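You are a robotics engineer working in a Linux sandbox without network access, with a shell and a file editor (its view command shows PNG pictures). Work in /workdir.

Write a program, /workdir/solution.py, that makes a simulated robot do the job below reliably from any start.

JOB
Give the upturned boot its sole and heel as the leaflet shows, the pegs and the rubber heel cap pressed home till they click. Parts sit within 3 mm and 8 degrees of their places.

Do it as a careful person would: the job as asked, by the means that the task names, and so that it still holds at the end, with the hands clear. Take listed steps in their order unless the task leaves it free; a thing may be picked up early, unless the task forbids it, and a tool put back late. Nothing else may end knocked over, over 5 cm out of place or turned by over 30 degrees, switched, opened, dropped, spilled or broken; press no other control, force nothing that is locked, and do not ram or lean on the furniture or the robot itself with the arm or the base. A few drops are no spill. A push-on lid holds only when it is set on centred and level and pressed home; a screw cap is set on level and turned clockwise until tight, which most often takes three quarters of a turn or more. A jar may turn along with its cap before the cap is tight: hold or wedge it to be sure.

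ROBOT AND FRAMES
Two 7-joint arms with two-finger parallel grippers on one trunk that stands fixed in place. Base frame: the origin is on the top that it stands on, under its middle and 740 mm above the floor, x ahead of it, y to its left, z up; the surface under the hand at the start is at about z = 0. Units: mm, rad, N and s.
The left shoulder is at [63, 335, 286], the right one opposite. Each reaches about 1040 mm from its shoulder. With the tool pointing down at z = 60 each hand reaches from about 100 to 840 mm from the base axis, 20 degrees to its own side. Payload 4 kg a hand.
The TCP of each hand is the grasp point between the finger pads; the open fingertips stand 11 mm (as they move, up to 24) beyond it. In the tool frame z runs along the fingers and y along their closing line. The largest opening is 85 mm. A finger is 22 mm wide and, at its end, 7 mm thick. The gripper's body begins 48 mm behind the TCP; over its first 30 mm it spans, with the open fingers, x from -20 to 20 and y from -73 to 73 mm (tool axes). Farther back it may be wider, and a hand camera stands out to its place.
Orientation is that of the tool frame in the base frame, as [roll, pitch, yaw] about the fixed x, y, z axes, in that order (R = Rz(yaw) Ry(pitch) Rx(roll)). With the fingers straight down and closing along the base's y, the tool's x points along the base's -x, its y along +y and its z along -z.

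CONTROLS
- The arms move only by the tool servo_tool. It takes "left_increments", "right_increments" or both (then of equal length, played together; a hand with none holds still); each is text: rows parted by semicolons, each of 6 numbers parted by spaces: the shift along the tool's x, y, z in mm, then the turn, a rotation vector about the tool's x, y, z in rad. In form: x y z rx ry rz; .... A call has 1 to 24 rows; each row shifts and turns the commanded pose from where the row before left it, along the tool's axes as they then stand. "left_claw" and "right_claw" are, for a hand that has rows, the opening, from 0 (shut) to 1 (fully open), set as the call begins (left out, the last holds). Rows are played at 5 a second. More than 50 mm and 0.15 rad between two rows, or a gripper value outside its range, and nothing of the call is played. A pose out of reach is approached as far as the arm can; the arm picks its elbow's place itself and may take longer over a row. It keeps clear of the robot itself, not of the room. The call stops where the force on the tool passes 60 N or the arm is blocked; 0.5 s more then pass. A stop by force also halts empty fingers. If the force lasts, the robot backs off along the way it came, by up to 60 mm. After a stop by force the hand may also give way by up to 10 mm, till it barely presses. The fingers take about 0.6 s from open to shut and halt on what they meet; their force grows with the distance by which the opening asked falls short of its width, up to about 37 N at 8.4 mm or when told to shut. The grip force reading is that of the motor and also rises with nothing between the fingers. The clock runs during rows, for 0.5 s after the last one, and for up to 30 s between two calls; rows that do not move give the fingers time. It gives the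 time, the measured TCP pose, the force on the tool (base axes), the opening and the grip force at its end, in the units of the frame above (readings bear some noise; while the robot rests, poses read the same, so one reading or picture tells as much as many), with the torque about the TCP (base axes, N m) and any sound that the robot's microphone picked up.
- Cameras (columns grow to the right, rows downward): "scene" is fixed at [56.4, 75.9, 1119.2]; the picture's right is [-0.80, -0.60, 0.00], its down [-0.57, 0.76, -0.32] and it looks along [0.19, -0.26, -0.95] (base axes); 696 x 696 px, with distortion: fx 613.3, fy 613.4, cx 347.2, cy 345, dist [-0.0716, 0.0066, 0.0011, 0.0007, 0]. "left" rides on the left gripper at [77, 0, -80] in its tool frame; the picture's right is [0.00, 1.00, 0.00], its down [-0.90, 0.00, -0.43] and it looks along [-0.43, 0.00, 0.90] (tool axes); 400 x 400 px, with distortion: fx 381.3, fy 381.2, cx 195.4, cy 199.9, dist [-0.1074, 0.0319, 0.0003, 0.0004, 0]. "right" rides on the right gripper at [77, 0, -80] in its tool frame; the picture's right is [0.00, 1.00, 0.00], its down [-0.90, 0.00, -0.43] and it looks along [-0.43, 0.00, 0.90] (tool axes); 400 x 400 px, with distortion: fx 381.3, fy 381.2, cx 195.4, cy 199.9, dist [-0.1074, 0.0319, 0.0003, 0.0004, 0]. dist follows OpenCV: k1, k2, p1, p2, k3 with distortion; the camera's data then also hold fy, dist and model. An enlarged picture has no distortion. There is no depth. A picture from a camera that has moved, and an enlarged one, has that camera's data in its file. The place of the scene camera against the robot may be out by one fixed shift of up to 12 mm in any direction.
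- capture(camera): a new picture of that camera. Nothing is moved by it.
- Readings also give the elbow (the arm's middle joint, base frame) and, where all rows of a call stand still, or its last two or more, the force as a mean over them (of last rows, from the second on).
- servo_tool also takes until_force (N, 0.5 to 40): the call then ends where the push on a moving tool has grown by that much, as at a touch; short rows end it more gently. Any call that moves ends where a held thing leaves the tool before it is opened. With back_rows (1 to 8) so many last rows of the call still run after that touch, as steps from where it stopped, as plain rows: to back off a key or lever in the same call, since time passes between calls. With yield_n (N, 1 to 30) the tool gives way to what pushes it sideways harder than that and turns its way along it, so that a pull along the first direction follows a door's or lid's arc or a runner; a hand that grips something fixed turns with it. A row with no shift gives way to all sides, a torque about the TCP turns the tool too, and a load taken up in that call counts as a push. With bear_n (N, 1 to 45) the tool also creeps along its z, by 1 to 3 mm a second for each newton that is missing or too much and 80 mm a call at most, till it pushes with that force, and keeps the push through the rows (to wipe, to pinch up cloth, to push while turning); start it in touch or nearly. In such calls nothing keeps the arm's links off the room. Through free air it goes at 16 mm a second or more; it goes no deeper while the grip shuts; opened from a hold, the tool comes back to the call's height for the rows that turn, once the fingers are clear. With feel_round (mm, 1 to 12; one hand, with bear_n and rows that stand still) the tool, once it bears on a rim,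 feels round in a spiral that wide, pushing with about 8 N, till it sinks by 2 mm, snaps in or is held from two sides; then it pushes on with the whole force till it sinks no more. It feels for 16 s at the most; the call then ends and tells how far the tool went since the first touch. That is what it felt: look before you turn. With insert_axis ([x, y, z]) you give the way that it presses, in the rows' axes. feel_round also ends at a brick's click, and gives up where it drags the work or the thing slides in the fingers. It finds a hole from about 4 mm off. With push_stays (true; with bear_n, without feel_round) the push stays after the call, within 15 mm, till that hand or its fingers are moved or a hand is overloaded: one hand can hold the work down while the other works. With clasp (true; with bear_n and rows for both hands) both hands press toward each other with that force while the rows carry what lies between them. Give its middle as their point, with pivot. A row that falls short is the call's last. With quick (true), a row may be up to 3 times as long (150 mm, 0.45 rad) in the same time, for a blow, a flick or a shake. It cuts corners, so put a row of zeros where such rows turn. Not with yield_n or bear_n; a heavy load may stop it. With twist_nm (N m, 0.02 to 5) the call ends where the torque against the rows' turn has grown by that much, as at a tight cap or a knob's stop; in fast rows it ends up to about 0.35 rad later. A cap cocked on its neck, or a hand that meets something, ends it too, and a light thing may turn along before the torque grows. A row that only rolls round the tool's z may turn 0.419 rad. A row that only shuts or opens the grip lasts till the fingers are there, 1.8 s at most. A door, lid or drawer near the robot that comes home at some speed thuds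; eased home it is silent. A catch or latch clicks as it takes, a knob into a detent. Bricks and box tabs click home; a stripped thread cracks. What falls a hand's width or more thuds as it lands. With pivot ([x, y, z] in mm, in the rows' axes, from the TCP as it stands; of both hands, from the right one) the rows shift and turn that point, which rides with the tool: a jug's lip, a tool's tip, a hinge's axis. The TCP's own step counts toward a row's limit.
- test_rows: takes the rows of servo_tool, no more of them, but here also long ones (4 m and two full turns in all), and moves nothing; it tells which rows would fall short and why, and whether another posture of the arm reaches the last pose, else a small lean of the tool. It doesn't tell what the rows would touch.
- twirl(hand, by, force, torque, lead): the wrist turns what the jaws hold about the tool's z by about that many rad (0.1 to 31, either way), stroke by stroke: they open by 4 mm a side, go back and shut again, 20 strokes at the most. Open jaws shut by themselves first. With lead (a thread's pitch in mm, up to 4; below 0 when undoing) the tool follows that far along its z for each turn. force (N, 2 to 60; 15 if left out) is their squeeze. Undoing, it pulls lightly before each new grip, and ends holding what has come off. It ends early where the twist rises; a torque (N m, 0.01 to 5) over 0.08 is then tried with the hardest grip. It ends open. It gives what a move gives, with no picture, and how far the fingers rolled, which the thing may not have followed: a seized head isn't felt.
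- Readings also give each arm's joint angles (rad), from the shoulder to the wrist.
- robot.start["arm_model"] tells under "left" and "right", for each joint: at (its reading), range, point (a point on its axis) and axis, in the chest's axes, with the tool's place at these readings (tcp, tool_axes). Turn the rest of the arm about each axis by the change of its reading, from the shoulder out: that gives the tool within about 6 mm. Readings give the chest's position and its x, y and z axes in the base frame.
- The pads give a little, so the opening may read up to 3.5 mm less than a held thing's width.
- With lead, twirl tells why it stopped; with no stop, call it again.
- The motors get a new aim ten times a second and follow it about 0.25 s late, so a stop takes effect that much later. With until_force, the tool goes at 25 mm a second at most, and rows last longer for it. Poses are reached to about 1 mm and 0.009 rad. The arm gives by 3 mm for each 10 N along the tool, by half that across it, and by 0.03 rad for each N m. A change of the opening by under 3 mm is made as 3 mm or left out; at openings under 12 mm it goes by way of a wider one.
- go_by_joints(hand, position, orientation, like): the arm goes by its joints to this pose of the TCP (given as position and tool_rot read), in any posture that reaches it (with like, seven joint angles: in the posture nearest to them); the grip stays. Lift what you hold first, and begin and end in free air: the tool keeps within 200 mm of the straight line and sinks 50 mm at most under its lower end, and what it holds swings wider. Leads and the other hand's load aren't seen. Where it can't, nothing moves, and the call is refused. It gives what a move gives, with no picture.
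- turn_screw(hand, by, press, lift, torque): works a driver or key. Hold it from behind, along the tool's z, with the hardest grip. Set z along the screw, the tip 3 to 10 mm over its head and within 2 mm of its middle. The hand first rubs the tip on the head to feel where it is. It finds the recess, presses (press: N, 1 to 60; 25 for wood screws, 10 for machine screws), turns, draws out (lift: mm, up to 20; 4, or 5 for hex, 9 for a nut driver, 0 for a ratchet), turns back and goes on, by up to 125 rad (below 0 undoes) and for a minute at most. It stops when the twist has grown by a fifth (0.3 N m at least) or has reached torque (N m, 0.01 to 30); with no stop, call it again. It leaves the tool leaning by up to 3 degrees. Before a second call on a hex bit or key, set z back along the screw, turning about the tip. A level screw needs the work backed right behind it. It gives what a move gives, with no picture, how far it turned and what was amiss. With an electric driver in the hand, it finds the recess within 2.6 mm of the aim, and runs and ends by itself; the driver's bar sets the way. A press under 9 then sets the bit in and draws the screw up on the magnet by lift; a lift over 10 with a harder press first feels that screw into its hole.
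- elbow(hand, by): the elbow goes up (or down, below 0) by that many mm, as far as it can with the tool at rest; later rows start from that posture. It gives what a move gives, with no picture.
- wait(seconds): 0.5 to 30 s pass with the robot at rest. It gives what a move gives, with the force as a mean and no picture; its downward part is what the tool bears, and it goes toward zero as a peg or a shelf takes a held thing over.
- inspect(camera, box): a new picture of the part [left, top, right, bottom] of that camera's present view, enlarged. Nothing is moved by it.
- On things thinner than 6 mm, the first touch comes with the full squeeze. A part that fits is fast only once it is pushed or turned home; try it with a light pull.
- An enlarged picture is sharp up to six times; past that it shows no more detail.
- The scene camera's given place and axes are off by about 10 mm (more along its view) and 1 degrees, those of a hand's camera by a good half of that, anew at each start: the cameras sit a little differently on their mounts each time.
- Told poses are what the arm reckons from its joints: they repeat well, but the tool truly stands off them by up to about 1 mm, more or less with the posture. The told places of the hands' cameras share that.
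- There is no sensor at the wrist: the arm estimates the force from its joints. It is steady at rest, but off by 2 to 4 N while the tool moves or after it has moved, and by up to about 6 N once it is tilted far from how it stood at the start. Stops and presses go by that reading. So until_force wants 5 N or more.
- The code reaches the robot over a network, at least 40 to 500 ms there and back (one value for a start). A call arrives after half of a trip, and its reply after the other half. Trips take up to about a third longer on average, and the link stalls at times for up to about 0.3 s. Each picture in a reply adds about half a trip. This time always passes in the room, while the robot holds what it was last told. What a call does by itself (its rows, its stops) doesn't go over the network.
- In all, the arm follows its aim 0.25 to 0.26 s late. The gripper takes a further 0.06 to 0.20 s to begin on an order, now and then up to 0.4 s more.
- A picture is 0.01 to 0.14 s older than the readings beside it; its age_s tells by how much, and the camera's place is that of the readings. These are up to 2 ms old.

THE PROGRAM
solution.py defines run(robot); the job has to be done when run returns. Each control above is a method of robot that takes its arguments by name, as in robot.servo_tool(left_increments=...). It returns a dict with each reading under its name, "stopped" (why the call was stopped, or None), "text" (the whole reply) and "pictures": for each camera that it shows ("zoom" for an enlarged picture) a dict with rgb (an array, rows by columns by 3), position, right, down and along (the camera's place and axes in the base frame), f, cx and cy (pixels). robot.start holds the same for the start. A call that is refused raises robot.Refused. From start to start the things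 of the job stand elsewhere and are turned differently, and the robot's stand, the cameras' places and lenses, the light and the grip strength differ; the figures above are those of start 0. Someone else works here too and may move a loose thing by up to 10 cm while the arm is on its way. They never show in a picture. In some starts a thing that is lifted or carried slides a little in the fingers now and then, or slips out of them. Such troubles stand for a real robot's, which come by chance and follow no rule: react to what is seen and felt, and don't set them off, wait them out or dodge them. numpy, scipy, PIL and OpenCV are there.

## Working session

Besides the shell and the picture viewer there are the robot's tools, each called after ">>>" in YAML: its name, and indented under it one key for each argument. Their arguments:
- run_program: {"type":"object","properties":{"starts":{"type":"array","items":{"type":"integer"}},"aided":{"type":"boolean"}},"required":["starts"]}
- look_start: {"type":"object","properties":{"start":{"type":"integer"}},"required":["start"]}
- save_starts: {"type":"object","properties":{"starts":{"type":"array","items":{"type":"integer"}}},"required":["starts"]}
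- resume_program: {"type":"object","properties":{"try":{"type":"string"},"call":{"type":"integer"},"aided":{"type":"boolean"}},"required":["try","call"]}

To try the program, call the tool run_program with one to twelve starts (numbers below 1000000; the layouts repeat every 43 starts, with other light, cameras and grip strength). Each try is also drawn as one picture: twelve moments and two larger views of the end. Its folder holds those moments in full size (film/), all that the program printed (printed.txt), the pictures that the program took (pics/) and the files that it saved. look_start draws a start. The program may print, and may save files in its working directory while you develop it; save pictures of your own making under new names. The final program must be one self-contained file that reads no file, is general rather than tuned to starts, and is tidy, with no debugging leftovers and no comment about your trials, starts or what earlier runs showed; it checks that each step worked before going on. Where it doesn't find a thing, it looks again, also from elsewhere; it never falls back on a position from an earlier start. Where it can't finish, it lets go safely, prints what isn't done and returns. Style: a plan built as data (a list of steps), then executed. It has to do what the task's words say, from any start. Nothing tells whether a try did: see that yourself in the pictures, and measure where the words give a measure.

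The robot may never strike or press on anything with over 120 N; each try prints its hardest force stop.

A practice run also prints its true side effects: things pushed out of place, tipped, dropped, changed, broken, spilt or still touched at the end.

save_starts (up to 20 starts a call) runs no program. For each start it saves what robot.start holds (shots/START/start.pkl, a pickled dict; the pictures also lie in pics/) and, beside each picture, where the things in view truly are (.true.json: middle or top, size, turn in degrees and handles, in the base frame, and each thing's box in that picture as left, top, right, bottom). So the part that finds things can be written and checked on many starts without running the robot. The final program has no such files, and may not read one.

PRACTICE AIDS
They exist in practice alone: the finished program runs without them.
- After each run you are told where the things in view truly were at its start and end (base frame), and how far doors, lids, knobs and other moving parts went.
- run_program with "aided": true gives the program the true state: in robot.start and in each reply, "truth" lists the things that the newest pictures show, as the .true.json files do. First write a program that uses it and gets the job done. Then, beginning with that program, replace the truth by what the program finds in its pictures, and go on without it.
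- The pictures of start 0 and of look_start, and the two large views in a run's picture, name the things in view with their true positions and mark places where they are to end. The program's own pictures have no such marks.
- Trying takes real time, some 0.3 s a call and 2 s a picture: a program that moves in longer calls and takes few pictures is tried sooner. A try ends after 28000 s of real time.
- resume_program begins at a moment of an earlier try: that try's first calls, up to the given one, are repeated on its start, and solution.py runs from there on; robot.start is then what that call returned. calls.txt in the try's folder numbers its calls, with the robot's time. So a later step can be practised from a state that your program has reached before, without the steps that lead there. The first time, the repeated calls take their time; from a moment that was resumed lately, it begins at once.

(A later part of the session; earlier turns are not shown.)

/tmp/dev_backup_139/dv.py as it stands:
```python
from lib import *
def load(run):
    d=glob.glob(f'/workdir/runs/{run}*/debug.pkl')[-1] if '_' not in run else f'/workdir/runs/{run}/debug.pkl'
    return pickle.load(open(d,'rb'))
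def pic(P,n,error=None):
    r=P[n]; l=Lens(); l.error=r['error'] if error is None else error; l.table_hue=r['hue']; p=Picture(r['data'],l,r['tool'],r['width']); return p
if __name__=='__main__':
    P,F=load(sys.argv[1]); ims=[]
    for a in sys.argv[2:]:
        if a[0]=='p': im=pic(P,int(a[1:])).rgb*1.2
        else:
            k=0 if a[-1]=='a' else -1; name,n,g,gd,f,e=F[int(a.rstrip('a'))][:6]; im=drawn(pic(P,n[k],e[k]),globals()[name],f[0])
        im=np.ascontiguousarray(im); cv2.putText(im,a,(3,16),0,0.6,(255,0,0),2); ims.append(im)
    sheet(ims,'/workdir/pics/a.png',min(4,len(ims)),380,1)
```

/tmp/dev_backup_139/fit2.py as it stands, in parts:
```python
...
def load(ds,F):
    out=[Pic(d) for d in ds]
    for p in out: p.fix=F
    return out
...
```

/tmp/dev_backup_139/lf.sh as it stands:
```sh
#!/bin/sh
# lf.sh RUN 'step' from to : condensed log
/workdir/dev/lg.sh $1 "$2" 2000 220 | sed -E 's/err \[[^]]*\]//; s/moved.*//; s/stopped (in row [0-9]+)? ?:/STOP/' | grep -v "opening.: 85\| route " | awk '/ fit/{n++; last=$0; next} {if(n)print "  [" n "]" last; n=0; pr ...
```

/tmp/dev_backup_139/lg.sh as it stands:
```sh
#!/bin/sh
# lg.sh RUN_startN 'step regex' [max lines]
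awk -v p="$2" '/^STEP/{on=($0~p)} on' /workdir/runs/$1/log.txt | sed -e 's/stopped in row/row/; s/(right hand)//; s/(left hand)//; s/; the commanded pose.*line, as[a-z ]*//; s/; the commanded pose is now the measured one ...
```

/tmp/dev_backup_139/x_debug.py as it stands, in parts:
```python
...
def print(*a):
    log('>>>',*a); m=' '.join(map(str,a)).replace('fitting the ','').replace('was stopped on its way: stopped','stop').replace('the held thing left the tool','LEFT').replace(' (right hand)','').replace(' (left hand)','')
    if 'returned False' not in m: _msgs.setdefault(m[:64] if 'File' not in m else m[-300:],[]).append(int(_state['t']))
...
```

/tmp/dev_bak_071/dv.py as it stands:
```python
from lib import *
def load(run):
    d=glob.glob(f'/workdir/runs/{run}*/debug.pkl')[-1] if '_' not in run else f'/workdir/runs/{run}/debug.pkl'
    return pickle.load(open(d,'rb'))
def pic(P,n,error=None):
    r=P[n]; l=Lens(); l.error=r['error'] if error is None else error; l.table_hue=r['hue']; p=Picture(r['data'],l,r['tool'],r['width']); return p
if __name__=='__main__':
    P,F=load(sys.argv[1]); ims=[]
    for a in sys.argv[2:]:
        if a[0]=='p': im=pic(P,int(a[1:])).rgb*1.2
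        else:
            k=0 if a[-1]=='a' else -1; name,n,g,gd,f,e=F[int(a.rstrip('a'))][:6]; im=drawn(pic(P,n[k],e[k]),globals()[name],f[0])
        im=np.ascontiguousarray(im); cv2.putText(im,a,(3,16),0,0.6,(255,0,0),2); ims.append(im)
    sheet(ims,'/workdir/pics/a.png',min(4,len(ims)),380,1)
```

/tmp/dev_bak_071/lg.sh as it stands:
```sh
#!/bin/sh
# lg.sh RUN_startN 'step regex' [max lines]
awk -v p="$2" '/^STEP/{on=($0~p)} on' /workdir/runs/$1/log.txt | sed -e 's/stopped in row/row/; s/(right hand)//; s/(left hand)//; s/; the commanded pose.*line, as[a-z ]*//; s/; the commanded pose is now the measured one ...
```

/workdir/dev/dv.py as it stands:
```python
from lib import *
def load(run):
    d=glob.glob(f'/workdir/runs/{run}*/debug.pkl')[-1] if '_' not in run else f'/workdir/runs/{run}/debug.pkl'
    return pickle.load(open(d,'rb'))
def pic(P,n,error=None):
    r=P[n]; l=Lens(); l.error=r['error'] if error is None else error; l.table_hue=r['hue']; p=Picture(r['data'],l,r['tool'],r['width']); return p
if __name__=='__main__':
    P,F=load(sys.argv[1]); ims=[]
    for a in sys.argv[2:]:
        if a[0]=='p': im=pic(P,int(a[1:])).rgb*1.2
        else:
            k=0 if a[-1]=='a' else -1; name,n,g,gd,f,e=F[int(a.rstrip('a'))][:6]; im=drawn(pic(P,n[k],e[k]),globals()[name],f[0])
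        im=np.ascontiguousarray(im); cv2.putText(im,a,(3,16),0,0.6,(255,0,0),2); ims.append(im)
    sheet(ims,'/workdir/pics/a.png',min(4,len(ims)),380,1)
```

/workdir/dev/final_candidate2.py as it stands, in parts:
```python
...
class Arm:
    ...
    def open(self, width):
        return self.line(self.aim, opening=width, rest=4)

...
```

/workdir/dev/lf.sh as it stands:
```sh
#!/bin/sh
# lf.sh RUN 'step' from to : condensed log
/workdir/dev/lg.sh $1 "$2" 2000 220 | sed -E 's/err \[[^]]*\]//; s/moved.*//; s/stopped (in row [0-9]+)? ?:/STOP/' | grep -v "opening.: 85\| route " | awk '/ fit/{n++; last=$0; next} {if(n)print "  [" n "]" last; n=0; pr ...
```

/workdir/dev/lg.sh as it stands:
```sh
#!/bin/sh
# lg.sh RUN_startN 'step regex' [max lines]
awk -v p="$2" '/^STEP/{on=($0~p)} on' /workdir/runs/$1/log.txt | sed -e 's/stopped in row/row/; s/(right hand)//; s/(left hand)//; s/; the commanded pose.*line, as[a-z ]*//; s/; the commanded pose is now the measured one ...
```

>>> run_program:
  starts: [309,480,506,523,549,315,316,317,318,319,320,321]

```text
start 309: the program ran to its end; ended at 912 s after 399 calls; force stops 0; side effects: none; picture: runs/143_start309/film.png
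truly, at the start (base frame, mm): leather midsole middle [457.0, 17.0, 5.0], turned -106.0 degrees; rubber outsole middle [141.0, 207.0, 18.0], turned 11.0 degrees; brown heel lift middle [453.0, -408.0, 19.0], turned -95.0 degrees; cream heel lift middle [469.0, -239.0, 19.0], turned -95.0 degrees; red heel lift middle [461.0, -324.0, 19.0], turned -95.0 degrees; steel shank middle [370.0, -231.0, 19.0], turned -95.0 degrees; cork filler middle [362.0, -316.0, 19.0], turned -95.0 degrees; rubber heel cap middle [353.0, -400.0, 21.0], turned -95.0 degrees; leaflet middle [645.0, 13.0, 133.0], turned -92.0 degrees; heel board middle [407.0, -320.0, 9.0], turned -95.0 degrees
truly, at the end (base frame, mm): leather midsole middle [318.0, -3.0, 150.0], turned -90.0 degrees; rubber outsole middle [318.0, -4.0, 155.0], turned -90.0 degrees; brown heel lift middle [317.0, 65.0, 154.0], turned -90.0 degrees; cream heel lift middle [316.0, 64.0, 159.0], turned -90.0 degrees; red heel lift middle [317.0, 64.0, 163.0], turned -90.0 degrees; beech peg middle [305.0, 54.0, 152.0], turned -105.0 degrees; beech peg middle [329.0, 54.0, 152.0], turned -60.0 degrees; beech peg middle [317.0, 76.0, 152.0], turned -135.0 degrees; rubber heel cap middle [317.0, 63.0, 170.0], turned -90.0 degrees; peg block middle [133.0, -151.0, 8.0], turned -91.0 degrees; leaflet middle [645.0, 13.0, 133.0], turned -92.0 degrees; heel board middle [407.0, -320.0, 9.0], turned -95.0 degrees; sole board middle [254.0, 282.0, 14.0], turned -91.0 degrees
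refused @747x2 | rubber outsole: the left arm took another posture than was plann @753 | The sole and the heel are fitted. @911

start 480: the program ran to its end; ended at 800 s after 279 calls; force stops 0; side effects: none; picture: runs/143_start480/film.png
truly, at the start (base frame, mm): leather midsole middle [187.0, 153.0, 9.0], turned -152.0 degrees; rubber outsole middle [-169.0, 74.0, 11.0], turned -152.0 degrees; brown heel lift middle [460.0, -108.0, 19.0], turned -42.0 degrees; cream heel lift middle [333.0, 4.0, 19.0], turned -42.0 degrees; red heel lift middle [397.0, -52.0, 19.0], turned -42.0 degrees; steel shank middle [268.0, -71.0, 19.0], turned -42.0 degrees; cork filler middle [332.0, -127.0, 19.0], turned -42.0 degrees; beech peg middle [106.0, -145.0, 21.0], turned -33.0 degrees; beech peg middle [140.0, -167.0, 21.0], turned -33.0 degrees; rubber heel cap middle [395.0, -184.0, 21.0], turned -42.0 degrees; leaflet middle [354.0, 273.0, 133.0], turned -45.0 degrees; heel board middle [362.0, -94.0, 9.0], turned -42.0 degrees
truly, at the end (base frame, mm): leather midsole middle [187.0, 153.0, 9.0], turned -152.0 degrees; rubber outsole middle [-169.0, 74.0, 11.0], turned -152.0 degrees; brown heel lift middle [460.0, -107.0, 19.0], turned -42.0 degrees; cream heel lift middle [335.0, 4.0, 19.0], turned -43.0 degrees; red heel lift middle [398.0, -50.0, 19.0], turned -42.0 degrees; steel shank middle [112.0, 54.0, 145.0], turned -45.0 degrees; cork filler middle [3.0, 79.0, 11.0], turned -13.0 degrees; beech peg middle [71.0, 77.0, 153.0], turned -135.0 degrees; beech peg middle [88.0, 94.0, 152.0], turned -15.0 degrees; beech peg middle [64.0, 101.0, 152.0], turned -30.0 degrees; rubber heel cap middle [394.0, -182.0, 21.0], turned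 -42.0 degrees; sole board middle [-122.0, 215.0, 14.0], turned -34.0 degrees; peg block middle [106.0, -145.0, 8.0], turned -33.0 degrees
steel shank: settle True @296 | cork filler: the right arm stop: LEFT; the commanded pose is now @325x2 | cork filler: set_down @371 | cork filler: drag_out @510x9 | cork filler: no hand could take it where it lay @510x9 | Not done: cork filler, leather midsole, rubber outsole, brown he @799

start 506: the program ran to its end; ended at 752 s after 314 calls; force stops 0; side effects: none; picture: runs/143_start506/film.png
truly, at the start (base frame, mm): leather midsole middle [195.0, 142.0, 9.0], turned -131.0 degrees; rubber outsole middle [-137.0, 183.0, 18.0], turned 46.0 degrees; brown heel lift middle [494.0, -118.0, 19.0], turned -51.0 degrees; cream heel lift middle [387.0, 14.0, 19.0], turned -51.0 degrees; red heel lift middle [441.0, -53.0, 19.0], turned -51.0 degrees; steel shank middle [310.0, -50.0, 19.0], turned -51.0 degrees; cork filler middle [364.0, -116.0, 19.0], turned -51.0 degrees; beech peg middle [139.0, -99.0, 21.0], turned -44.0 degrees; beech peg middle [168.0, -127.0, 21.0], turned -44.0 degrees; beech peg middle [197.0, -155.0, 21.0], turned -44.0 degrees; rubber heel cap middle [416.0, -182.0, 21.0], turned -51.0 degrees; heel board middle [399.0, -87.0, 9.0], turned -51.0 degrees; peg block middle [168.0, -127.0, 8.0], turned -44.0 degrees
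truly, at the end (base frame, mm): leather midsole middle [121.0, 45.0, 150.0], turned -45.0 degrees; rubber outsole middle [121.0, 46.0, 154.0], turned -45.0 degrees; brown heel lift middle [72.0, 93.0, 154.0], turned -45.0 degrees; cream heel lift middle [72.0, 94.0, 159.0], turned -45.0 degrees; red heel lift middle [73.0, 93.0, 163.0], turned -44.0 degrees; beech peg middle [88.0, 94.0, 152.0], turned 0.0 degrees; beech peg middle [64.0, 101.0, 152.0], turned -30.0 degrees; rubber heel cap middle [73.0, 92.0, 170.0], turned -45.0 degrees; leaflet middle [263.0, 358.0, 133.0], turned -44.0 degrees; peg block middle [167.0, -127.0, 8.0], turned -44.0 degrees; heel board middle [399.0, -87.0, 9.0], turned -51.0 degrees; sole board middle [-125.0, 194.0, 14.0], turned -29.0 degrees
rubber outsole: it yields, and has to be taken by its middle @480 | The sole and the heel are fitted. @752

start 523: the program ran to its end; ended at 670 s after 322 calls; force stops 0; side effects: none; picture: runs/143_start523/film.png
truly, at the start (base frame, mm): leather midsole middle [187.0, 153.0, 9.0], turned -152.0 degrees; rubber outsole middle [-169.0, 74.0, 11.0], turned -152.0 degrees; brown heel lift middle [460.0, -108.0, 19.0], turned -42.0 degrees; cream heel lift middle [333.0, 4.0, 19.0], turned -42.0 degrees; red heel lift middle [397.0, -52.0, 19.0], turned -42.0 degrees; steel shank middle [268.0, -71.0, 19.0], turned -42.0 degrees; cork filler middle [332.0, -127.0, 19.0], turned -42.0 degrees; beech peg middle [72.0, -124.0, 21.0], turned -33.0 degrees; beech peg middle [106.0, -145.0, 21.0], turned -33.0 degrees; beech peg middle [140.0, -167.0, 21.0], turned -33.0 degrees; rubber heel cap middle [395.0, -184.0, 21.0], turned -42.0 degrees; leaflet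 middle [354.0, 273.0, 133.0], turned -45.0 degrees; heel board middle [362.0, -94.0, 9.0], turned -42.0 degrees; peg block middle [106.0, -145.0, 8.0], turned -33.0 degrees
truly, at the end (base frame, mm): leather midsole middle [121.0, 46.0, 150.0], turned -45.0 degrees; rubber outsole middle [121.0, 46.0, 154.0], turned -45.0 degrees; brown heel lift middle [73.0, 94.0, 154.0], turned -45.0 degrees; cream heel lift middle [73.0, 94.0, 159.0], turned -45.0 degrees; red heel lift middle [73.0, 93.0, 163.0], turned -45.0 degrees; beech peg middle [72.0, 77.0, 152.0], turned -135.0 degrees; beech peg middle [89.0, 94.0, 152.0], turned 31.0 degrees; beech peg middle [65.0, 101.0, 152.0], turned -30.0 degrees; rubber heel cap middle [73.0, 92.0, 170.0], turned -45.0 degrees; leaflet middle [354.0, 273.0, 133.0], turned -45.0 degrees; peg block middle [106.0, -145.0, 8.0], turned -33.0 degrees; heel board middle [362.0, -94.0, 9.0], turned -42.0 degrees; sole board middle [-122.0, 215.0, 14.0], turned -34.0 degrees
rubber outsole: it yields, and has to be taken by its middle @435 | The sole and the heel are fitted. @669

start 549: the program ran to its end; ended at 1085 s after 577 calls; force stops 0; side effects: none; picture: runs/143_start549/film.png
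truly, at the start (base frame, mm): leather midsole middle [195.0, 142.0, 9.0], turned -131.0 degrees; rubber outsole middle [-138.0, 183.0, 18.0], turned 46.0 degrees; brown heel lift middle [494.0, -118.0, 19.0], turned -51.0 degrees; cream heel lift middle [387.0, 14.0, 19.0], turned -51.0 degrees; red heel lift middle [441.0, -52.0, 19.0], turned -51.0 degrees; steel shank middle [310.0, -50.0, 19.0], turned -51.0 degrees; cork filler middle [364.0, -116.0, 19.0], turned -51.0 degrees; rubber heel cap middle [417.0, -182.0, 21.0], turned -51.0 degrees; heel board middle [399.0, -87.0, 9.0], turned -51.0 degrees; leaflet middle [262.0, 358.0, 133.0], turned -44.0 degrees; peg block middle [168.0, -127.0, 8.0], turned -44.0 degrees
truly, at the end (base frame, mm): leather midsole middle [120.0, 45.0, 150.0], turned -46.0 degrees; rubber outsole middle [120.0, 45.0, 154.0], turned -46.0 degrees; brown heel lift middle [72.0, 93.0, 154.0], turned -46.0 degrees; cream heel lift middle [72.0, 92.0, 159.0], turned -46.0 degrees; red heel lift middle [73.0, 92.0, 163.0], turned -46.0 degrees; beech peg middle [88.0, 94.0, 153.0], turned -15.0 degrees; rubber heel cap middle [73.0, 92.0, 170.0], turned -45.0 degrees; peg block middle [168.0, -127.0, 8.0], turned -44.0 degrees; heel board middle [399.0, -87.0, 9.0], turned -51.0 degrees; leaflet middle [262.0, 358.0, 133.0], turned -44.0 degrees; sole board middle [-125.0, 193.0, 14.0], turned -28.0 degrees
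peg 2: press @362 | peg 3: press @420 | refused @521 | leather midsole: the left arm stop: LEFT; the commanded pose is  @550 | leather midsole: set_down @604 | leather midsole: probe [-1.4  0. ] @661 | rubber outsole: it yields, and has to be taken by its middle @714x2 | rubber outsole: the pegs did not find the holes @815 | rubber outsole: set_down @819 | The sole and the heel are fitted. @1084

start 315: the program ran to its end; ended at 699 s after 327 calls; force stops 0; side effects: none; picture: runs/143_start315/film.png
truly, at the start (base frame, mm): leather midsole middle [369.0, 301.0, 11.0], turned 97.0 degrees; rubber outsole middle [99.0, 146.0, 7.0], turned -38.0 degrees; brown heel lift middle [402.0, -380.0, 19.0], turned -92.0 degrees; cream heel lift middle [409.0, -211.0, 19.0], turned -92.0 degrees; red heel lift middle [406.0, -296.0, 19.0], turned -92.0 degrees; steel shank middle [310.0, -208.0, 19.0], turned -92.0 degrees; cork filler middle [306.0, -293.0, 19.0], turned -92.0 degrees; beech peg middle [205.0, -214.0, 21.0], turned -105.0 degrees; beech peg middle [194.0, -253.0, 21.0], turned -105.0 degrees; beech peg middle [184.0, -291.0, 21.0], turned -105.0 degrees; rubber heel cap middle [302.0, -377.0, 21.0], turned -92.0 degrees; leaflet middle [571.0, 81.0, 133.0], turned -94.0 degrees; spindle middle [346.0, -856.0, 24.0], turned -90.0 degrees
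truly, at the end (base frame, mm): leather midsole middle [268.0, -3.0, 150.0], turned -91.0 degrees; rubber outsole middle [267.0, -3.0, 154.0], turned -90.0 degrees; brown heel lift middle [267.0, 65.0, 154.0], turned -90.0 degrees; cream heel lift middle [267.0, 64.0, 159.0], turned -90.0 degrees; red heel lift middle [267.0, 64.0, 163.0], turned -90.0 degrees; rubber heel cap middle [267.0, 63.0, 170.0], turned -90.0 degrees; peg block middle [195.0, -253.0, 8.0], turned -105.0 degrees; leaflet middle [571.0, 81.0, 133.0], turned -94.0 degrees; heel board middle [351.0, -295.0, 9.0], turned -92.0 degrees; sole board middle [265.0, 241.0, 14.0], turned -92.0 degrees
rubber outsole: it yields, and has to be taken by its middle @473 | The sole and the heel are fitted. @698

start 316: the program ran to its end; ended at 685 s after 340 calls; force stops 0; side effects: none; picture: runs/143_start316/film.png
truly, at the start (base frame, mm): leather midsole middle [181.0, 183.0, 5.0], turned 86.0 degrees; rubber outsole middle [192.0, 433.0, 12.0], turned -9.0 degrees; brown heel lift middle [450.0, -238.0, 19.0], turned -92.0 degrees; cream heel lift middle [456.0, -69.0, 19.0], turned -92.0 degrees; red heel lift middle [453.0, -154.0, 19.0], turned -92.0 degrees; steel shank middle [357.0, -66.0, 19.0], turned -92.0 degrees; cork filler middle [354.0, -151.0, 19.0], turned -92.0 degrees; beech peg middle [251.0, -26.0, 21.0], turned -111.0 degrees; beech peg middle [237.0, -64.0, 21.0], turned -111.0 degrees; beech peg middle [223.0, -101.0, 21.0], turned -111.0 degrees; rubber heel cap middle [350.0, -236.0, 21.0], turned -92.0 degrees; heel board middle [399.0, -153.0, 9.0], turned -92.0 degrees; leaflet middle [624.0, 224.0, 133.0], turned -84.0 degrees
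truly, at the end (base frame, mm): leather midsole middle [317.0, 146.0, 150.0], turned -90.0 degrees; rubber outsole middle [317.0, 147.0, 154.0], turned -91.0 degrees; brown heel lift middle [317.0, 215.0, 154.0], turned -90.0 degrees; cream heel lift middle [317.0, 215.0, 159.0], turned -90.0 degrees; red heel lift middle [317.0, 214.0, 163.0], turned -90.0 degrees; beech peg middle [329.0, 204.0, 152.0], turned -120.0 degrees; beech peg middle [317.0, 226.0, 152.0], turned -90.0 degrees; rubber heel cap middle [317.0, 213.0, 170.0], turned -90.0 degrees; peg block middle [236.0, -64.0, 8.0], turned -111.0 degrees; sole board middle [292.0, 426.0, 14.0], turned -76.0 degrees; leaflet middle [624.0, 224.0, 133.0], turned -84.0 degrees; heel board middle [399.0, -153.0, 9.0], turned -92.0 degrees
steel shank: settle True @315 | rubber outsole: it yields, and has to be taken by its middle @434 | rubber outsole: the left hand stop in row 6: LEFT; the commanded @456 | The sole and the heel are fitted. @684

start 317: the program ran to its end; ended at 688 s after 335 calls; force stops 0; side effects: none; picture: runs/143_start317/film.png
truly, at the start (base frame, mm): leather midsole middle [380.0, 228.0, 11.0], turned -166.0 degrees; rubber outsole middle [147.0, 129.0, 6.0], turned -95.0 degrees; brown heel lift middle [407.0, -281.0, 19.0], turned -97.0 degrees; cream heel lift middle [428.0, -113.0, 19.0], turned -97.0 degrees; red heel lift middle [417.0, -198.0, 19.0], turned -97.0 degrees; steel shank middle [329.0, -102.0, 19.0], turned -97.0 degrees; cork filler middle [319.0, -186.0, 19.0], turned -97.0 degrees; rubber heel cap middle [308.0, -270.0, 21.0], turned -97.0 degrees; leaflet middle [591.0, 67.0, 133.0], turned -90.0 degrees; heel board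 middle [363.0, -192.0, 9.0], turned -97.0 degrees
truly, at the end (base frame, mm): leather midsole middle [269.0, 47.0, 150.0], turned -90.0 degrees; rubber outsole middle [268.0, 47.0, 154.0], turned -90.0 degrees; brown heel lift middle [267.0, 115.0, 154.0], turned -90.0 degrees; cream heel lift middle [267.0, 115.0, 159.0], turned -90.0 degrees; red heel lift middle [267.0, 114.0, 163.0], turned -90.0 degrees; rubber heel cap middle [267.0, 113.0, 170.0], turned -90.0 degrees; peg block middle [110.0, -79.0, 8.0], turned -81.0 degrees; heel board middle [363.0, -192.0, 9.0], turned -97.0 degrees; leaflet middle [591.0, 67.0, 133.0], turned -90.0 degrees; sole board middle [342.0, 351.0, 14.0], turned -87.0 degrees
rubber outsole: it yields, and has to be taken by its middle @459 | The sole and the heel are fitted. @687

start 318: the program ran to its end; ended at 465 s after 186 calls; force stops 0; side effects: none; picture: runs/143_start318/film.png
truly, at the start (base frame, mm): leather midsole middle [174.0, 90.0, 5.0], turned -56.0 degrees; rubber outsole middle [292.0, 308.0, 12.0], turned 52.0 degrees; brown heel lift middle [465.0, -338.0, 19.0], turned -93.0 degrees; cream heel lift middle [473.0, -169.0, 19.0], turned -93.0 degrees; red heel lift middle [469.0, -254.0, 19.0], turned -93.0 degrees; steel shank middle [373.0, -165.0, 19.0], turned -93.0 degrees; cork filler middle [369.0, -250.0, 19.0], turned -93.0 degrees; beech peg middle [240.0, -117.0, 21.0], turned -87.0 degrees; beech peg middle [242.0, -157.0, 21.0], turned -87.0 degrees; beech peg middle [244.0, -197.0, 21.0], turned -87.0 degrees; rubber heel cap middle [365.0, -335.0, 21.0], turned -93.0 degrees; leaflet middle [641.0, 67.0, 133.0], turned -90.0 degrees; heel board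 middle [414.0, -252.0, 9.0], turned -93.0 degrees
truly, at the end (base frame, mm): leather midsole middle [174.0, 90.0, 5.0], turned -56.0 degrees; rubber outsole middle [292.0, 308.0, 12.0], turned 52.0 degrees; brown heel lift middle [465.0, -338.0, 19.0], turned -93.0 degrees; cream heel lift middle [473.0, -169.0, 19.0], turned -93.0 degrees; red heel lift middle [469.0, -254.0, 19.0], turned -93.0 degrees; steel shank middle [373.0, -165.0, 19.0], turned -93.0 degrees; cork filler middle [369.0, -250.0, 19.0], turned -93.0 degrees; beech peg middle [280.0, 28.0, 13.0], turned -169.0 degrees; beech peg middle [242.0, -157.0, 21.0], turned -87.0 degrees; rubber heel cap middle [365.0, -335.0, 21.0], turned -93.0 degrees; peg block middle [242.0, -157.0, 8.0], turned -87.0 degrees; sole board middle [411.0, 305.0, 14.0], turned -85.0 degrees; heel board middle [414.0, -252.0, 9.0], turned -93.0 degrees; leaflet middle [641.0, 67.0, 133.0], turned -90.0 degrees
peg 1: the right arm stop: LEFT; the commanded pose is now the m @171 | peg 1: press @172x11 | peg 1: drag_out @210x11 | peg 1: no hand could take it where it lay @210x11 | Not done: peg 1, peg 2, peg 3, steel shank, cork filler, leather @464

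start 319: the program ran to its end; ended at 677 s after 338 calls; force stops 0; side effects: none; picture: runs/143_start319/film.png
truly, at the start (base frame, mm): leather midsole middle [481.0, 111.0, 8.0], turned 97.0 degrees; rubber outsole middle [286.0, 159.0, 9.0], turned 1.0 degrees; brown heel lift middle [474.0, -370.0, 19.0], turned -90.0 degrees; cream heel lift middle [472.0, -200.0, 19.0], turned -90.0 degrees; red heel lift middle [473.0, -286.0, 19.0], turned -90.0 degrees; steel shank middle [373.0, -202.0, 19.0], turned -90.0 degrees; cork filler middle [374.0, -287.0, 19.0], turned -90.0 degrees; beech peg middle [275.0, -150.0, 21.0], turned -103.0 degrees; beech peg middle [265.0, -189.0, 21.0], turned -103.0 degrees; beech peg middle [256.0, -228.0, 21.0], turned -103.0 degrees; rubber heel cap middle [374.0, -372.0, 21.0], turned -90.0 degrees; leaflet middle [641.0, -9.0, 133.0], turned -91.0 degrees; heel board middle [419.0, -287.0, 9.0], turned -90.0 degrees
truly, at the end (base frame, mm): leather midsole middle [318.0, -3.0, 150.0], turned -90.0 degrees; rubber outsole middle [318.0, -3.0, 154.0], turned -90.0 degrees; brown heel lift middle [316.0, 65.0, 154.0], turned -90.0 degrees; cream heel lift middle [317.0, 64.0, 159.0], turned -90.0 degrees; red heel lift middle [317.0, 64.0, 163.0], turned -90.0 degrees; beech peg middle [305.0, 54.0, 152.0], turned 180.0 degrees; beech peg middle [329.0, 54.0, 152.0], turned -91.0 degrees; beech peg middle [317.0, 76.0, 152.0], turned -60.0 degrees; rubber heel cap middle [317.0, 63.0, 170.0], turned -90.0 degrees; peg block middle [265.0, -190.0, 8.0], turned -103.0 degrees; leaflet middle [641.0, -9.0, 133.0], turned -91.0 degrees; heel board middle [419.0, -287.0, 9.0], turned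 -90.0 degrees; sole board middle [394.0, 284.0, 14.0], turned -81.0 degrees
cork filler: settle True @364 | rubber outsole: it yields, and has to be taken by its middle @446 | The sole and the heel are fitted. @676

start 320: the program ran to its end; ended at 734 s after 321 calls; force stops 0; side effects: none; picture: runs/143_start320/film.png
truly, at the start (base frame, mm): leather midsole middle [390.0, 465.0, 13.0], turned -128.0 degrees; rubber outsole middle [243.0, 236.0, 15.0], turned 101.0 degrees; brown heel lift middle [450.0, -264.0, 19.0], turned -96.0 degrees; cream heel lift middle [468.0, -95.0, 19.0], turned -96.0 degrees; red heel lift middle [459.0, -180.0, 19.0], turned -96.0 degrees; steel shank middle [369.0, -85.0, 19.0], turned -96.0 degrees; cork filler middle [360.0, -170.0, 19.0], turned -96.0 degrees; beech peg middle [136.0, -11.0, 21.0], turned -63.0 degrees; beech peg middle [155.0, -47.0, 21.0], turned -63.0 degrees; beech peg middle [173.0, -83.0, 21.0], turned -63.0 degrees; rubber heel cap middle [350.0, -254.0, 21.0], turned -96.0 degrees; heel board middle [404.0, -175.0, 9.0], turned -96.0 degrees; leaflet middle [633.0, 202.0, 133.0], turned -90.0 degrees
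truly, at the end (base frame, mm): leather midsole middle [318.0, 97.0, 150.0], turned -90.0 degrees; rubber outsole middle [318.0, 97.0, 154.0], turned -90.0 degrees; brown heel lift middle [316.0, 164.0, 154.0], turned -90.0 degrees; cream heel lift middle [317.0, 164.0, 159.0], turned -90.0 degrees; red heel lift middle [317.0, 164.0, 163.0], turned -90.0 degrees; beech peg middle [329.0, 154.0, 152.0], turned -90.0 degrees; beech peg middle [317.0, 176.0, 152.0], turned -60.0 degrees; rubber heel cap middle [317.0, 163.0, 170.0], turned -90.0 degrees; peg block middle [155.0, -47.0, 8.0], turned -63.0 degrees; heel board middle [404.0, -175.0, 9.0], turned -96.0 degrees; leaflet middle [633.0, 202.0, 133.0], turned -90.0 degrees; sole board middle [316.0, 359.0, 14.0], turned -71.0 degrees
leather midsole: probe [ 0.7 -1.2] @457 | The sole and the heel are fitted. @733

start 321: the program ran to its end; ended at 633 s after 337 calls; force stops 0; side effects: none; picture: runs/143_start321/film.png
truly, at the start (base frame, mm): leather midsole middle [368.0, 288.0, 23.0], turned -86.0 degrees; rubber outsole middle [204.0, 40.0, 10.0], turned 18.0 degrees; brown heel lift middle [446.0, -355.0, 19.0], turned -102.0 degrees; cream heel lift middle [479.0, -189.0, 19.0], turned -102.0 degrees; red heel lift middle [462.0, -272.0, 19.0], turned -102.0 degrees; steel shank middle [382.0, -170.0, 19.0], turned -102.0 degrees; cork filler middle [365.0, -253.0, 19.0], turned -102.0 degrees; rubber heel cap middle [347.0, -336.0, 21.0], turned -102.0 degrees; leaflet middle [646.0, 70.0, 133.0], turned -89.0 degrees; heel board middle [409.0, -262.0, 9.0], turned -102.0 degrees
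truly, at the end (base frame, mm): leather midsole middle [317.0, 47.0, 150.0], turned -91.0 degrees; rubber outsole middle [317.0, 47.0, 154.0], turned -91.0 degrees; brown heel lift middle [317.0, 115.0, 154.0], turned -91.0 degrees; cream heel lift middle [317.0, 115.0, 159.0], turned -91.0 degrees; red heel lift middle [317.0, 115.0, 163.0], turned -91.0 degrees; beech peg middle [305.0, 104.0, 152.0], turned -135.0 degrees; beech peg middle [329.0, 104.0, 152.0], turned -60.0 degrees; beech peg middle [317.0, 126.0, 152.0], turned -60.0 degrees; rubber heel cap middle [317.0, 113.0, 170.0], turned -90.0 degrees; peg block middle [236.0, -126.0, 8.0], turned -96.0 degrees; leaflet middle [646.0, 70.0, 133.0], turned -89.0 degrees; sole board middle [294.0, 311.0, 14.0], turned -93.0 degrees; heel board middle [409.0, -262.0, 9.0], turned -102.0 degrees
cork filler: the right arm stop: LEFT; the commanded pose is now @310 | rubber outsole: it yields, and has to be taken by its middle @417 | The sole and the heel are fitted. @633
```

```bash
cd /workdir; dev/lf.sh 143_start318 'peg 1' 1 400 | cut -c1-170 | sed -n 14,75p; cd dev; cat dv2.py | head -20; python3 - <<'EOF'
import pickle
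for r in ('143_start318','143_start480'):
    P,F=pickle.load(open(f'/workdir/runs/{r}/debug.pkl','rb')); print(r,len(P),len(F))
EOF
```

```text
>>> peg 1: the right arm was stopped on its way: STOP the held thing left the tool
>>> peg 1: press
 r reach t174 #73 [301.6 92.6 203. ] w0.0/24 F[-0. -2. -0.] 
 r reach t180 #76 [312.8 95. 203.2] w85.2/0 F[1. 1. 1.] 
 [14] fit37 PEG p[28, 29] (305.81 103.36 134.79 | 2.34 -2.23 -90.26) sup 0.22 
 r reach t184 #78 [314. 31.9 253.2] w85.2/0 F[-0. 1. -2.] 
 [1] fit38 PEG p[30] (242.77 95.77 147.39 | -179.59 88.16 -54.51) sup 0.56 
 r reach t188 #80 [ 460. -330.2 400. ] w85.2/0 F[-0. 3. -1.] 
 l reach t82 #80 [268.3 -53.7 80.5] w85.2/0 F[2. 0. 0.] 
 l reach t199 #81 [318.2 31.2 228.8] w85.2/0 F[3. 0. 0.] 
 [2] fit40 PEG p[32] (283.30 11.50 7.27 | -178.91 89.71 -77.85) sup 0.99 
 l reach t211 #89 [248. 34. 96.3] w85.2/0 F[-1. 2. 0.] 
 [3] fit43 PEG p[32, 33] (283.68 11.34 12.62 | -0.82 89.66 100.33) sup 0.97 
>>> peg 1: drag_out
>>> peg 1: no hand could take it where it lay
>>> peg 1: press
 l reach t226 #93 [-30. 173.9 310. ] w85.2/0 F[2. 1. 2.] 
 r reach t230 #94 [305.4 92.3 203.1] w85.2/0 F[ 0. -1. -1.] 
 r reach t234 #96 [295.9 98.2 203.4] w85.2/0 F[-2. -1. 1.] 
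 [14] fit57 PEG p[34, 35] (305.38 102.36 134.72 | -1.79 -5.78 -90.12) sup 0.18 
 r reach t246 #100 [239. 34.3 106.2] w85.2/0 F[-1. 0. 0.] 
 [2] fit59 PEG p[37] (285.36 10.90 11.20 | -179.37 88.93 -79.71) sup 1.00 
>>> peg 1: drag_out
>>> peg 1: no hand could take it where it lay
>>> peg 1: press
 r reach t258 #104 [311.3 93.9 202.9] w85.2/0 F[-1. -2. -2.] 
 r reach t262 #106 [300.1 93.7 203.3] w85.2/0 F[-1. 0. 1.] 
 [14] fit73 PEG p[38, 39] (305.87 104.02 135.14 | 7.64 6.28 -89.80) sup 0.08 
 r reach t273 #110 [240.7 34.2 104. ] w85.2/0 F[-1. -2. 1.] 
 [2] fit75 PEG p[41] (286.00 10.76 10.43 | -179.28 88.77 -79.75) sup 1.00 
>>> peg 1: drag_out
>>> peg 1: no hand could take it where it lay
>>> peg 1: press
 r reach t284 #114 [315.2 97.8 203.1] w85.2/0 F[-2. -3. -2.] 
 r reach t288 #116 [305.8 92.1 203.6] w85.2/0 F[-1. 0. -1.] 
 [14] fit89 PEG p[42, 43] (305.23 102.61 134.99 | -1.81 -5.37 -90.13) sup 0.37 
 r reach t296 #119 [241.3 33.9 103.5] w85.2/0 F[-1. 1. 1.] 
 [2] fit91 PEG p[45] (285.60 10.87 10.89 | -179.16 88.73 -79.63) sup 1.00 
>>> peg 1: drag_out
>>> peg 1: no hand could take it where it lay
>>> peg 1: press
 r reach t307 #123 [315.3 98.3 202.9] w85.2/0 F[-1. -1. 0.] 
 r reach t311 #125 [305.7 92.1 203.1] w85.2/0 F[ 2. 0. -3.] 
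 [14] fit105 PEG p[46, 47] (305.35 102.99 134.81 | -1.31 -5.27 -90.15) sup 0.25 
 r reach t319 #128 [241.4 34.2 104. ] w85.2/0 F[-0. -0. -0.] 
 [2] fit107 PEG p[49] (286.10 10.60 10.44 | -179.48 88.96 -79.77) sup 1.00 
>>> peg 1: drag_out
>>> peg 1: no hand could take it where it lay
>>> peg 1: press
 r reach t329 #132 [315.8 97.7 203.5] w85.2/0 F[-2. -1. -2.] 
 r reach t333 #134 [305.6 92.2 203.6] w85.2/0 F[-0. -0. -0.] 
 [14] fit121 PEG p[50, 51] (305.19 102.90 134.99 | -1.89 -4.60 -90.14) sup 0.31 
 r reach t341 #137 [241.4 34. 103.4] w85.2/0 F[-0. 0. -0.] 
 [2] fit123 PEG p[53] (285.58 10.80 10.81 | -179.27 88.87 -79.62) sup 0.99 
>>> peg 1: drag_out
>>> peg 1: no hand could take it where it lay
>>> peg 1: press
 r reach t352 #141 [315.3 98.1 203.3] w85.2/0 F[-1. -2. -0.] 
 r reach t356 #143 [305.6 92. 202.9] w85.2/0 F[-0. -2. 0.] 
 [14] fit137 PEG p[54, 55] (305.28 102.93 135.10 | -1.70 -6.05 -90.12) sup 0.29 
 r reach t365 #147 [241.4 34.2 103.9] w85.2/0 F[-2. 1. -1.] 
 [2] fit139 PEG p[57] (286.44 10.64 9.95 | -179.35 88.81 -79.81) sup 1.00 
from dv import *
# dv2.py run:fit run:pN ...  (brightened)
ims=[]; cache={}
for a in sys.argv[1:]:
    run,k=a.split(':'); P,F=cache.setdefault(run,None) or load(run); cache[run]=(P,F)
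    if k[0]=='p': im=pic(P,int(k[1:])).rgb*1.2
    else:
        name,n,g,gd,f,e=F[int(k)][:6]; p=pic(P,n[-1],e[-1]); p.rgb=255*(p.rgb/255)**0.6; im=drawn(p,globals()[name or 'OUTSOLE'],f[0])
    im=np.ascontiguousarray(im); cv2.putText(im,a[4:],(3,16),0,0.5,(255,0,0),1); ims.append(im)
sheet(ims,'/workdir/pics/a.png',min(4,len(ims)),380,1)
143_start318 74 204
143_start480 77 114
```

```bash
cd /workdir; dev/lf.sh 143_start480 'cork filler' 1 600 | cut -c1-150 | grep -v -E "fit[0-9]+ .*sup 0\.[0-7]" | sed -n 8,125p | grep -v "fit[0-9].*None" | awk 'NR<95'
```

```text
 [1] fit43 CORK p[38, 39] (330.29 -128.48 16.91 | -0.12 -0.20 138.39) sup 1.00 
 r line t317 #142 [ 330.3 -128.7 64.6] w51.1/0 F[0. 0. 0.] u15 
 r line t320 #143 [ 330.3 -128.6 40.6] w51.1/0 F[0. 2. 0.] u8 
 r line t322 #144 [ 330.3 -128.6 40.6] w42.2/41 F[0. 1. 0.] o22.0 
 r line t323 #145 [ 330.3 -128.6 85.6] w42.2/41 F[0. 0. 0.] 
 [1] fit44 CORK p[40] (330.44 -129.08 61.79 | -0.14 0.01 138.29) sup 1.00 
 r reach t326 #147 [149.6 18.7 195.8] w21.8/0 F[0. 1. 0.] STOP the held thing left the tool 
>>> cork filler: the right arm was stopped on its way: STOP the held thing left the tool
 r reach t329 #149 [ 337. -110.8 118.1] w21.8/0 F[-1. 1. -0.] 
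 r reach t336 #153 [110.3 28.8 261.3] w85.1/0 F[0. 0. 1.] 
 r reach t343 #156 [301.5 -41.8 127.9] w85.1/0 F[0. 1. 0.] 
 [3] fit59 CORK p[44] (319.06 -28.14 16.83 | -21.91 -9.66 106.89) sup 1.00 
 r reach t351 #159 [326.2 -30.4 107.6] w85.1/0 F[-1. 1. -0.] 
 [1] fit60 CORK p[44, 45] (319.48 -28.07 17.41 | -22.01 -10.04 106.89) sup 1.00 
 grip right (0.49 0.00 23.19 | 178.74 0.00 -90.00) pitch 0 cost 1.5 side 1 cpu 0.2
 r line t354 #161 [326.2 -30.4 107.6] w51.1/0 F[-1. 1. 0.] o51.0 
 r reach t362 #163 [297.8 -44.6 79.9] w51.1/0 F[0. 1. 1.] 
 [1] fit61 CORK p[44, 45, 46] (319.24 -28.69 17.32 | -21.86 -10.01 106.81) sup 0.99 
 r line t364 #165 [304.3 -40.1 60.6] w51.1/0 F[1. 1. 0.] u15 
 r line t367 #166 [311.9 -34.3 34.6] w51.1/0 F[0. 1. 0.] u8 
 r line t369 #167 [311.9 -34.3 34.6] w42.2/41 F[-1. 0. 4.] o22.0 
 r line t371 #168 [311.9 -34.3 79.6] w42.2/41 F[1. 1. 0.] 
 [1] fit62 CORK p[47] (318.27 -29.14 59.89 | -18.76 -7.38 105.32) sup 0.95 
>>> cork filler: set_down
 r reach t377 #171 [250. 60. 82.4] w42.2/41 F[ 1. 0. -0.] 
 r line t381 #172 [250. 60. 22.4] w42.2/40 F[0. 1. 1.] u7 row 15 : FORCE
 r line t383 #173 [250. 60. 23.6] w52.2/0 F[0. 2. 0.] o51.2 
 r line t384 #174 [250. 60. 91.1] w52.2/0 F[ 1. 1. -1.] 
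>>> cork filler: attempt returned False
 r reach t390 #176 [227.7 48.9 116.6] w52.2/0 F[0. 2. 0.] 
 [2] fit64 CORK p[49] (250.03 59.92 -0.51 | -0.24 0.11 72.77) sup 1.00 
 r reach t404 #182 [256. 53.5 90.8] w85.1/0 F[ 0. 0. -0.] 
 [1] fit65 CORK p[49, 50] (250.14 59.93 -0.19 | 0.26 -0.03 72.75) sup 1.00 
 grip right (0.00 0.43 25.22 | 180.00 10.00 -90.00) pitch -10 cost 0.0 side 1 cpu 0.1
 r line t406 #184 [256. 53.5 90.8] w51.1/0 F[-0. 1. -0.] o51.0 
 r reach t417 #188 [257.5 57.6 69.3] w51.1/0 F[ 1. 0. -0.] 
 [1] fit66 CORK p[49, 50, 51] (250.28 60.65 0.01 | 0.15 -0.06 72.72) sup 1.00 
 r line t419 #190 [253.9 59.4 48.9] w51.1/0 F[ 0. -0. 0.] u15 
 r line t422 #191 [249.9 60.7 25.2] w51.1/0 F[ 0. 0. -0.] u8 
 r line t423 #192 [249.9 60.7 25.2] w42.2/41 F[ 0. -0. 0.] o22.0 
 r line t425 #193 [249.9 60.7 70.2] w42.2/41 F[ 1. -0. -0.] 
 [1] fit67 CORK p[52] (249.21 60.71 45.51 | -0.20 0.41 72.26) sup 0.98 
 r reach t434 #197 [150.4 19.1 197.1] w22.6/0 F[0. 0. 0.] STOP the held thing left the tool heard: thud
>>> cork filler: the right arm was stopped on its way: STOP the held thing left the tool
 r reach t441 #199 [117.8 30.3 260.7] w22.6/0 F[ 1. -0. -0.] 
 r reach t475 #209 [180.9 87.8 102.4] w85.1/0 F[ 0. -0. -0.] 
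 r reach t480 #211 [237.8 53.1 129.3] w85.1/0 F[ 1. -0. 0.] 
 r reach t483 #213 [314.7 -52.5 127.7] w85.1/0 F[1. 0. 0.] 
 r reach t486 #215 [ 314.1 -145.7 127.7] w85.1/0 F[1. 1. 0.] 
 l reach t490 #217 [129.8 69.2 330. ] w84.7/0 F[ 1. -0. 2.] 
 r reach t493 #218 [255.1 148.3 128.1] w85.1/0 F[1. 0. 1.] 
 r reach t499 #220 [ 215.8 -420. 310. ] w85.1/0 F[ 1. -0. 0.] 
 l reach t511 #225 [-35.7 119.5 239.7] w84.7/0 F[-0. 1. -0.] 
 [3] fit88 CORK p[60] (3.79 78.64 8.44 | -0.41 23.93 166.93) sup 1.00 
>>> cork filler: drag_out
>>> cork filler: no hand could take it where it lay
 l reach t540 #230 [320.7 260.1 330. ] w84.7/0 F[-1. -1. -1.] 
 r reach t548 #231 [ 86.7 72. 208.3] w85.1/0 F[ 1. -1. 1.] 
 [3] fit91 CORK p[62] (3.12 77.70 8.02 | 0.29 24.11 167.05) sup 1.00 
>>> cork filler: drag_out
>>> cork filler: no hand could take it where it lay
 r reach t569 #234 [ 215.8 -420. 310. ] w85.1/0 F[-0. 1. 1.] 
 l reach t579 #237 [-38.9 122.7 230.3] w84.7/0 F[-0. -0. -0.] 
 [3] fit94 CORK p[64] (3.86 78.52 8.27 | -0.37 23.97 166.93) sup 1.00 
>>> cork filler: drag_out
>>> cork filler: no hand could take it where it lay
 l reach t604 #242 [320.7 260.1 330. ] w84.7/0 F[-1. 0. -1.] 
 r reach t612 #243 [ 85.7 71.7 208.2] w85.1/0 F[ 1. -2. 1.] 
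 [4] fit98 CORK p[66] (3.89 77.35 8.17 | -0.23 18.91 166.70) sup 0.97 
>>> cork filler: drag_out
>>> cork filler: no hand could take it where it lay
 r reach t633 #246 [ 215.8 -420. 310. ] w85.1/0 F[ 1. 1. -0.] 
 l reach t646 #252 [-37.9 122.7 230.3] w84.7/0 F[-1. -1. 0.] 
 [3] fit101 CORK p[68] (3.76 78.65 8.34 | -0.34 24.16 166.97) sup 1.00 
>>> cork filler: drag_out
>>> cork filler: no hand could take it where it lay
 l reach t674 #257 [320.7 260.1 330. ] w84.7/0 F[0. 0. 0.] 
 r reach t682 #258 [ 86.5 71.9 208.1] w85.1/0 F[-1. -1. 1.] 
 [3] fit104 CORK p[70] (2.81 77.81 8.12 | 0.20 24.07 167.03) sup 1.00 
>>> cork filler: drag_out
>>> cork filler: no hand could take it where it lay
 r reach t703 #261 [ 215.8 -420. 310. ] w85.1/0 F[1. 0. 1.] 
 l reach t718 #265 [-39.2 123.5 229.4] w84.7/0 F[-0. -2. 0.] 
 [3] fit107 CORK p[72] (3.76 78.67 8.39 | -0.32 24.08 166.96) sup 1.00 
>>> cork filler: drag_out
>>> cork filler: no hand could take it where it lay
 l reach t742 #269 [320.7 260.1 330. ] w84.7/0 F[-1. -0. 0.] 
 r reach t750 #270 [ 86.2 72. 208.1] w85.1/0 F[-0. -1. 2.] 
 [3] fit110 CORK p[74] (2.70 77.79 8.33 | 0.24 24.08 167.09) sup 1.00 
>>> cork filler: drag_out
>>> cork filler: no hand could take it where it lay
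 r reach t771 #273 [ 215.8 -420. 310. ] w85.1/0 F[0. 1. 2.] 
 l reach t783 #276 [-39.2 123. 229.8] w84.7/0 F[-0. 1. -0.] 
 [3] fit113 CORK p[76] (3.64 78.51 8.36 | -0.38 24.00 166.93) sup 1.00 
```

```bash
cd /workdir/dev; python3 dv2.py 143_start318:p32 143_start318:p33 143_start318:p36 143_start318:p37 143_start480:p59 143_start480:p60 143_start480:p61 143_start480:p62
```

```text
(no output)
```

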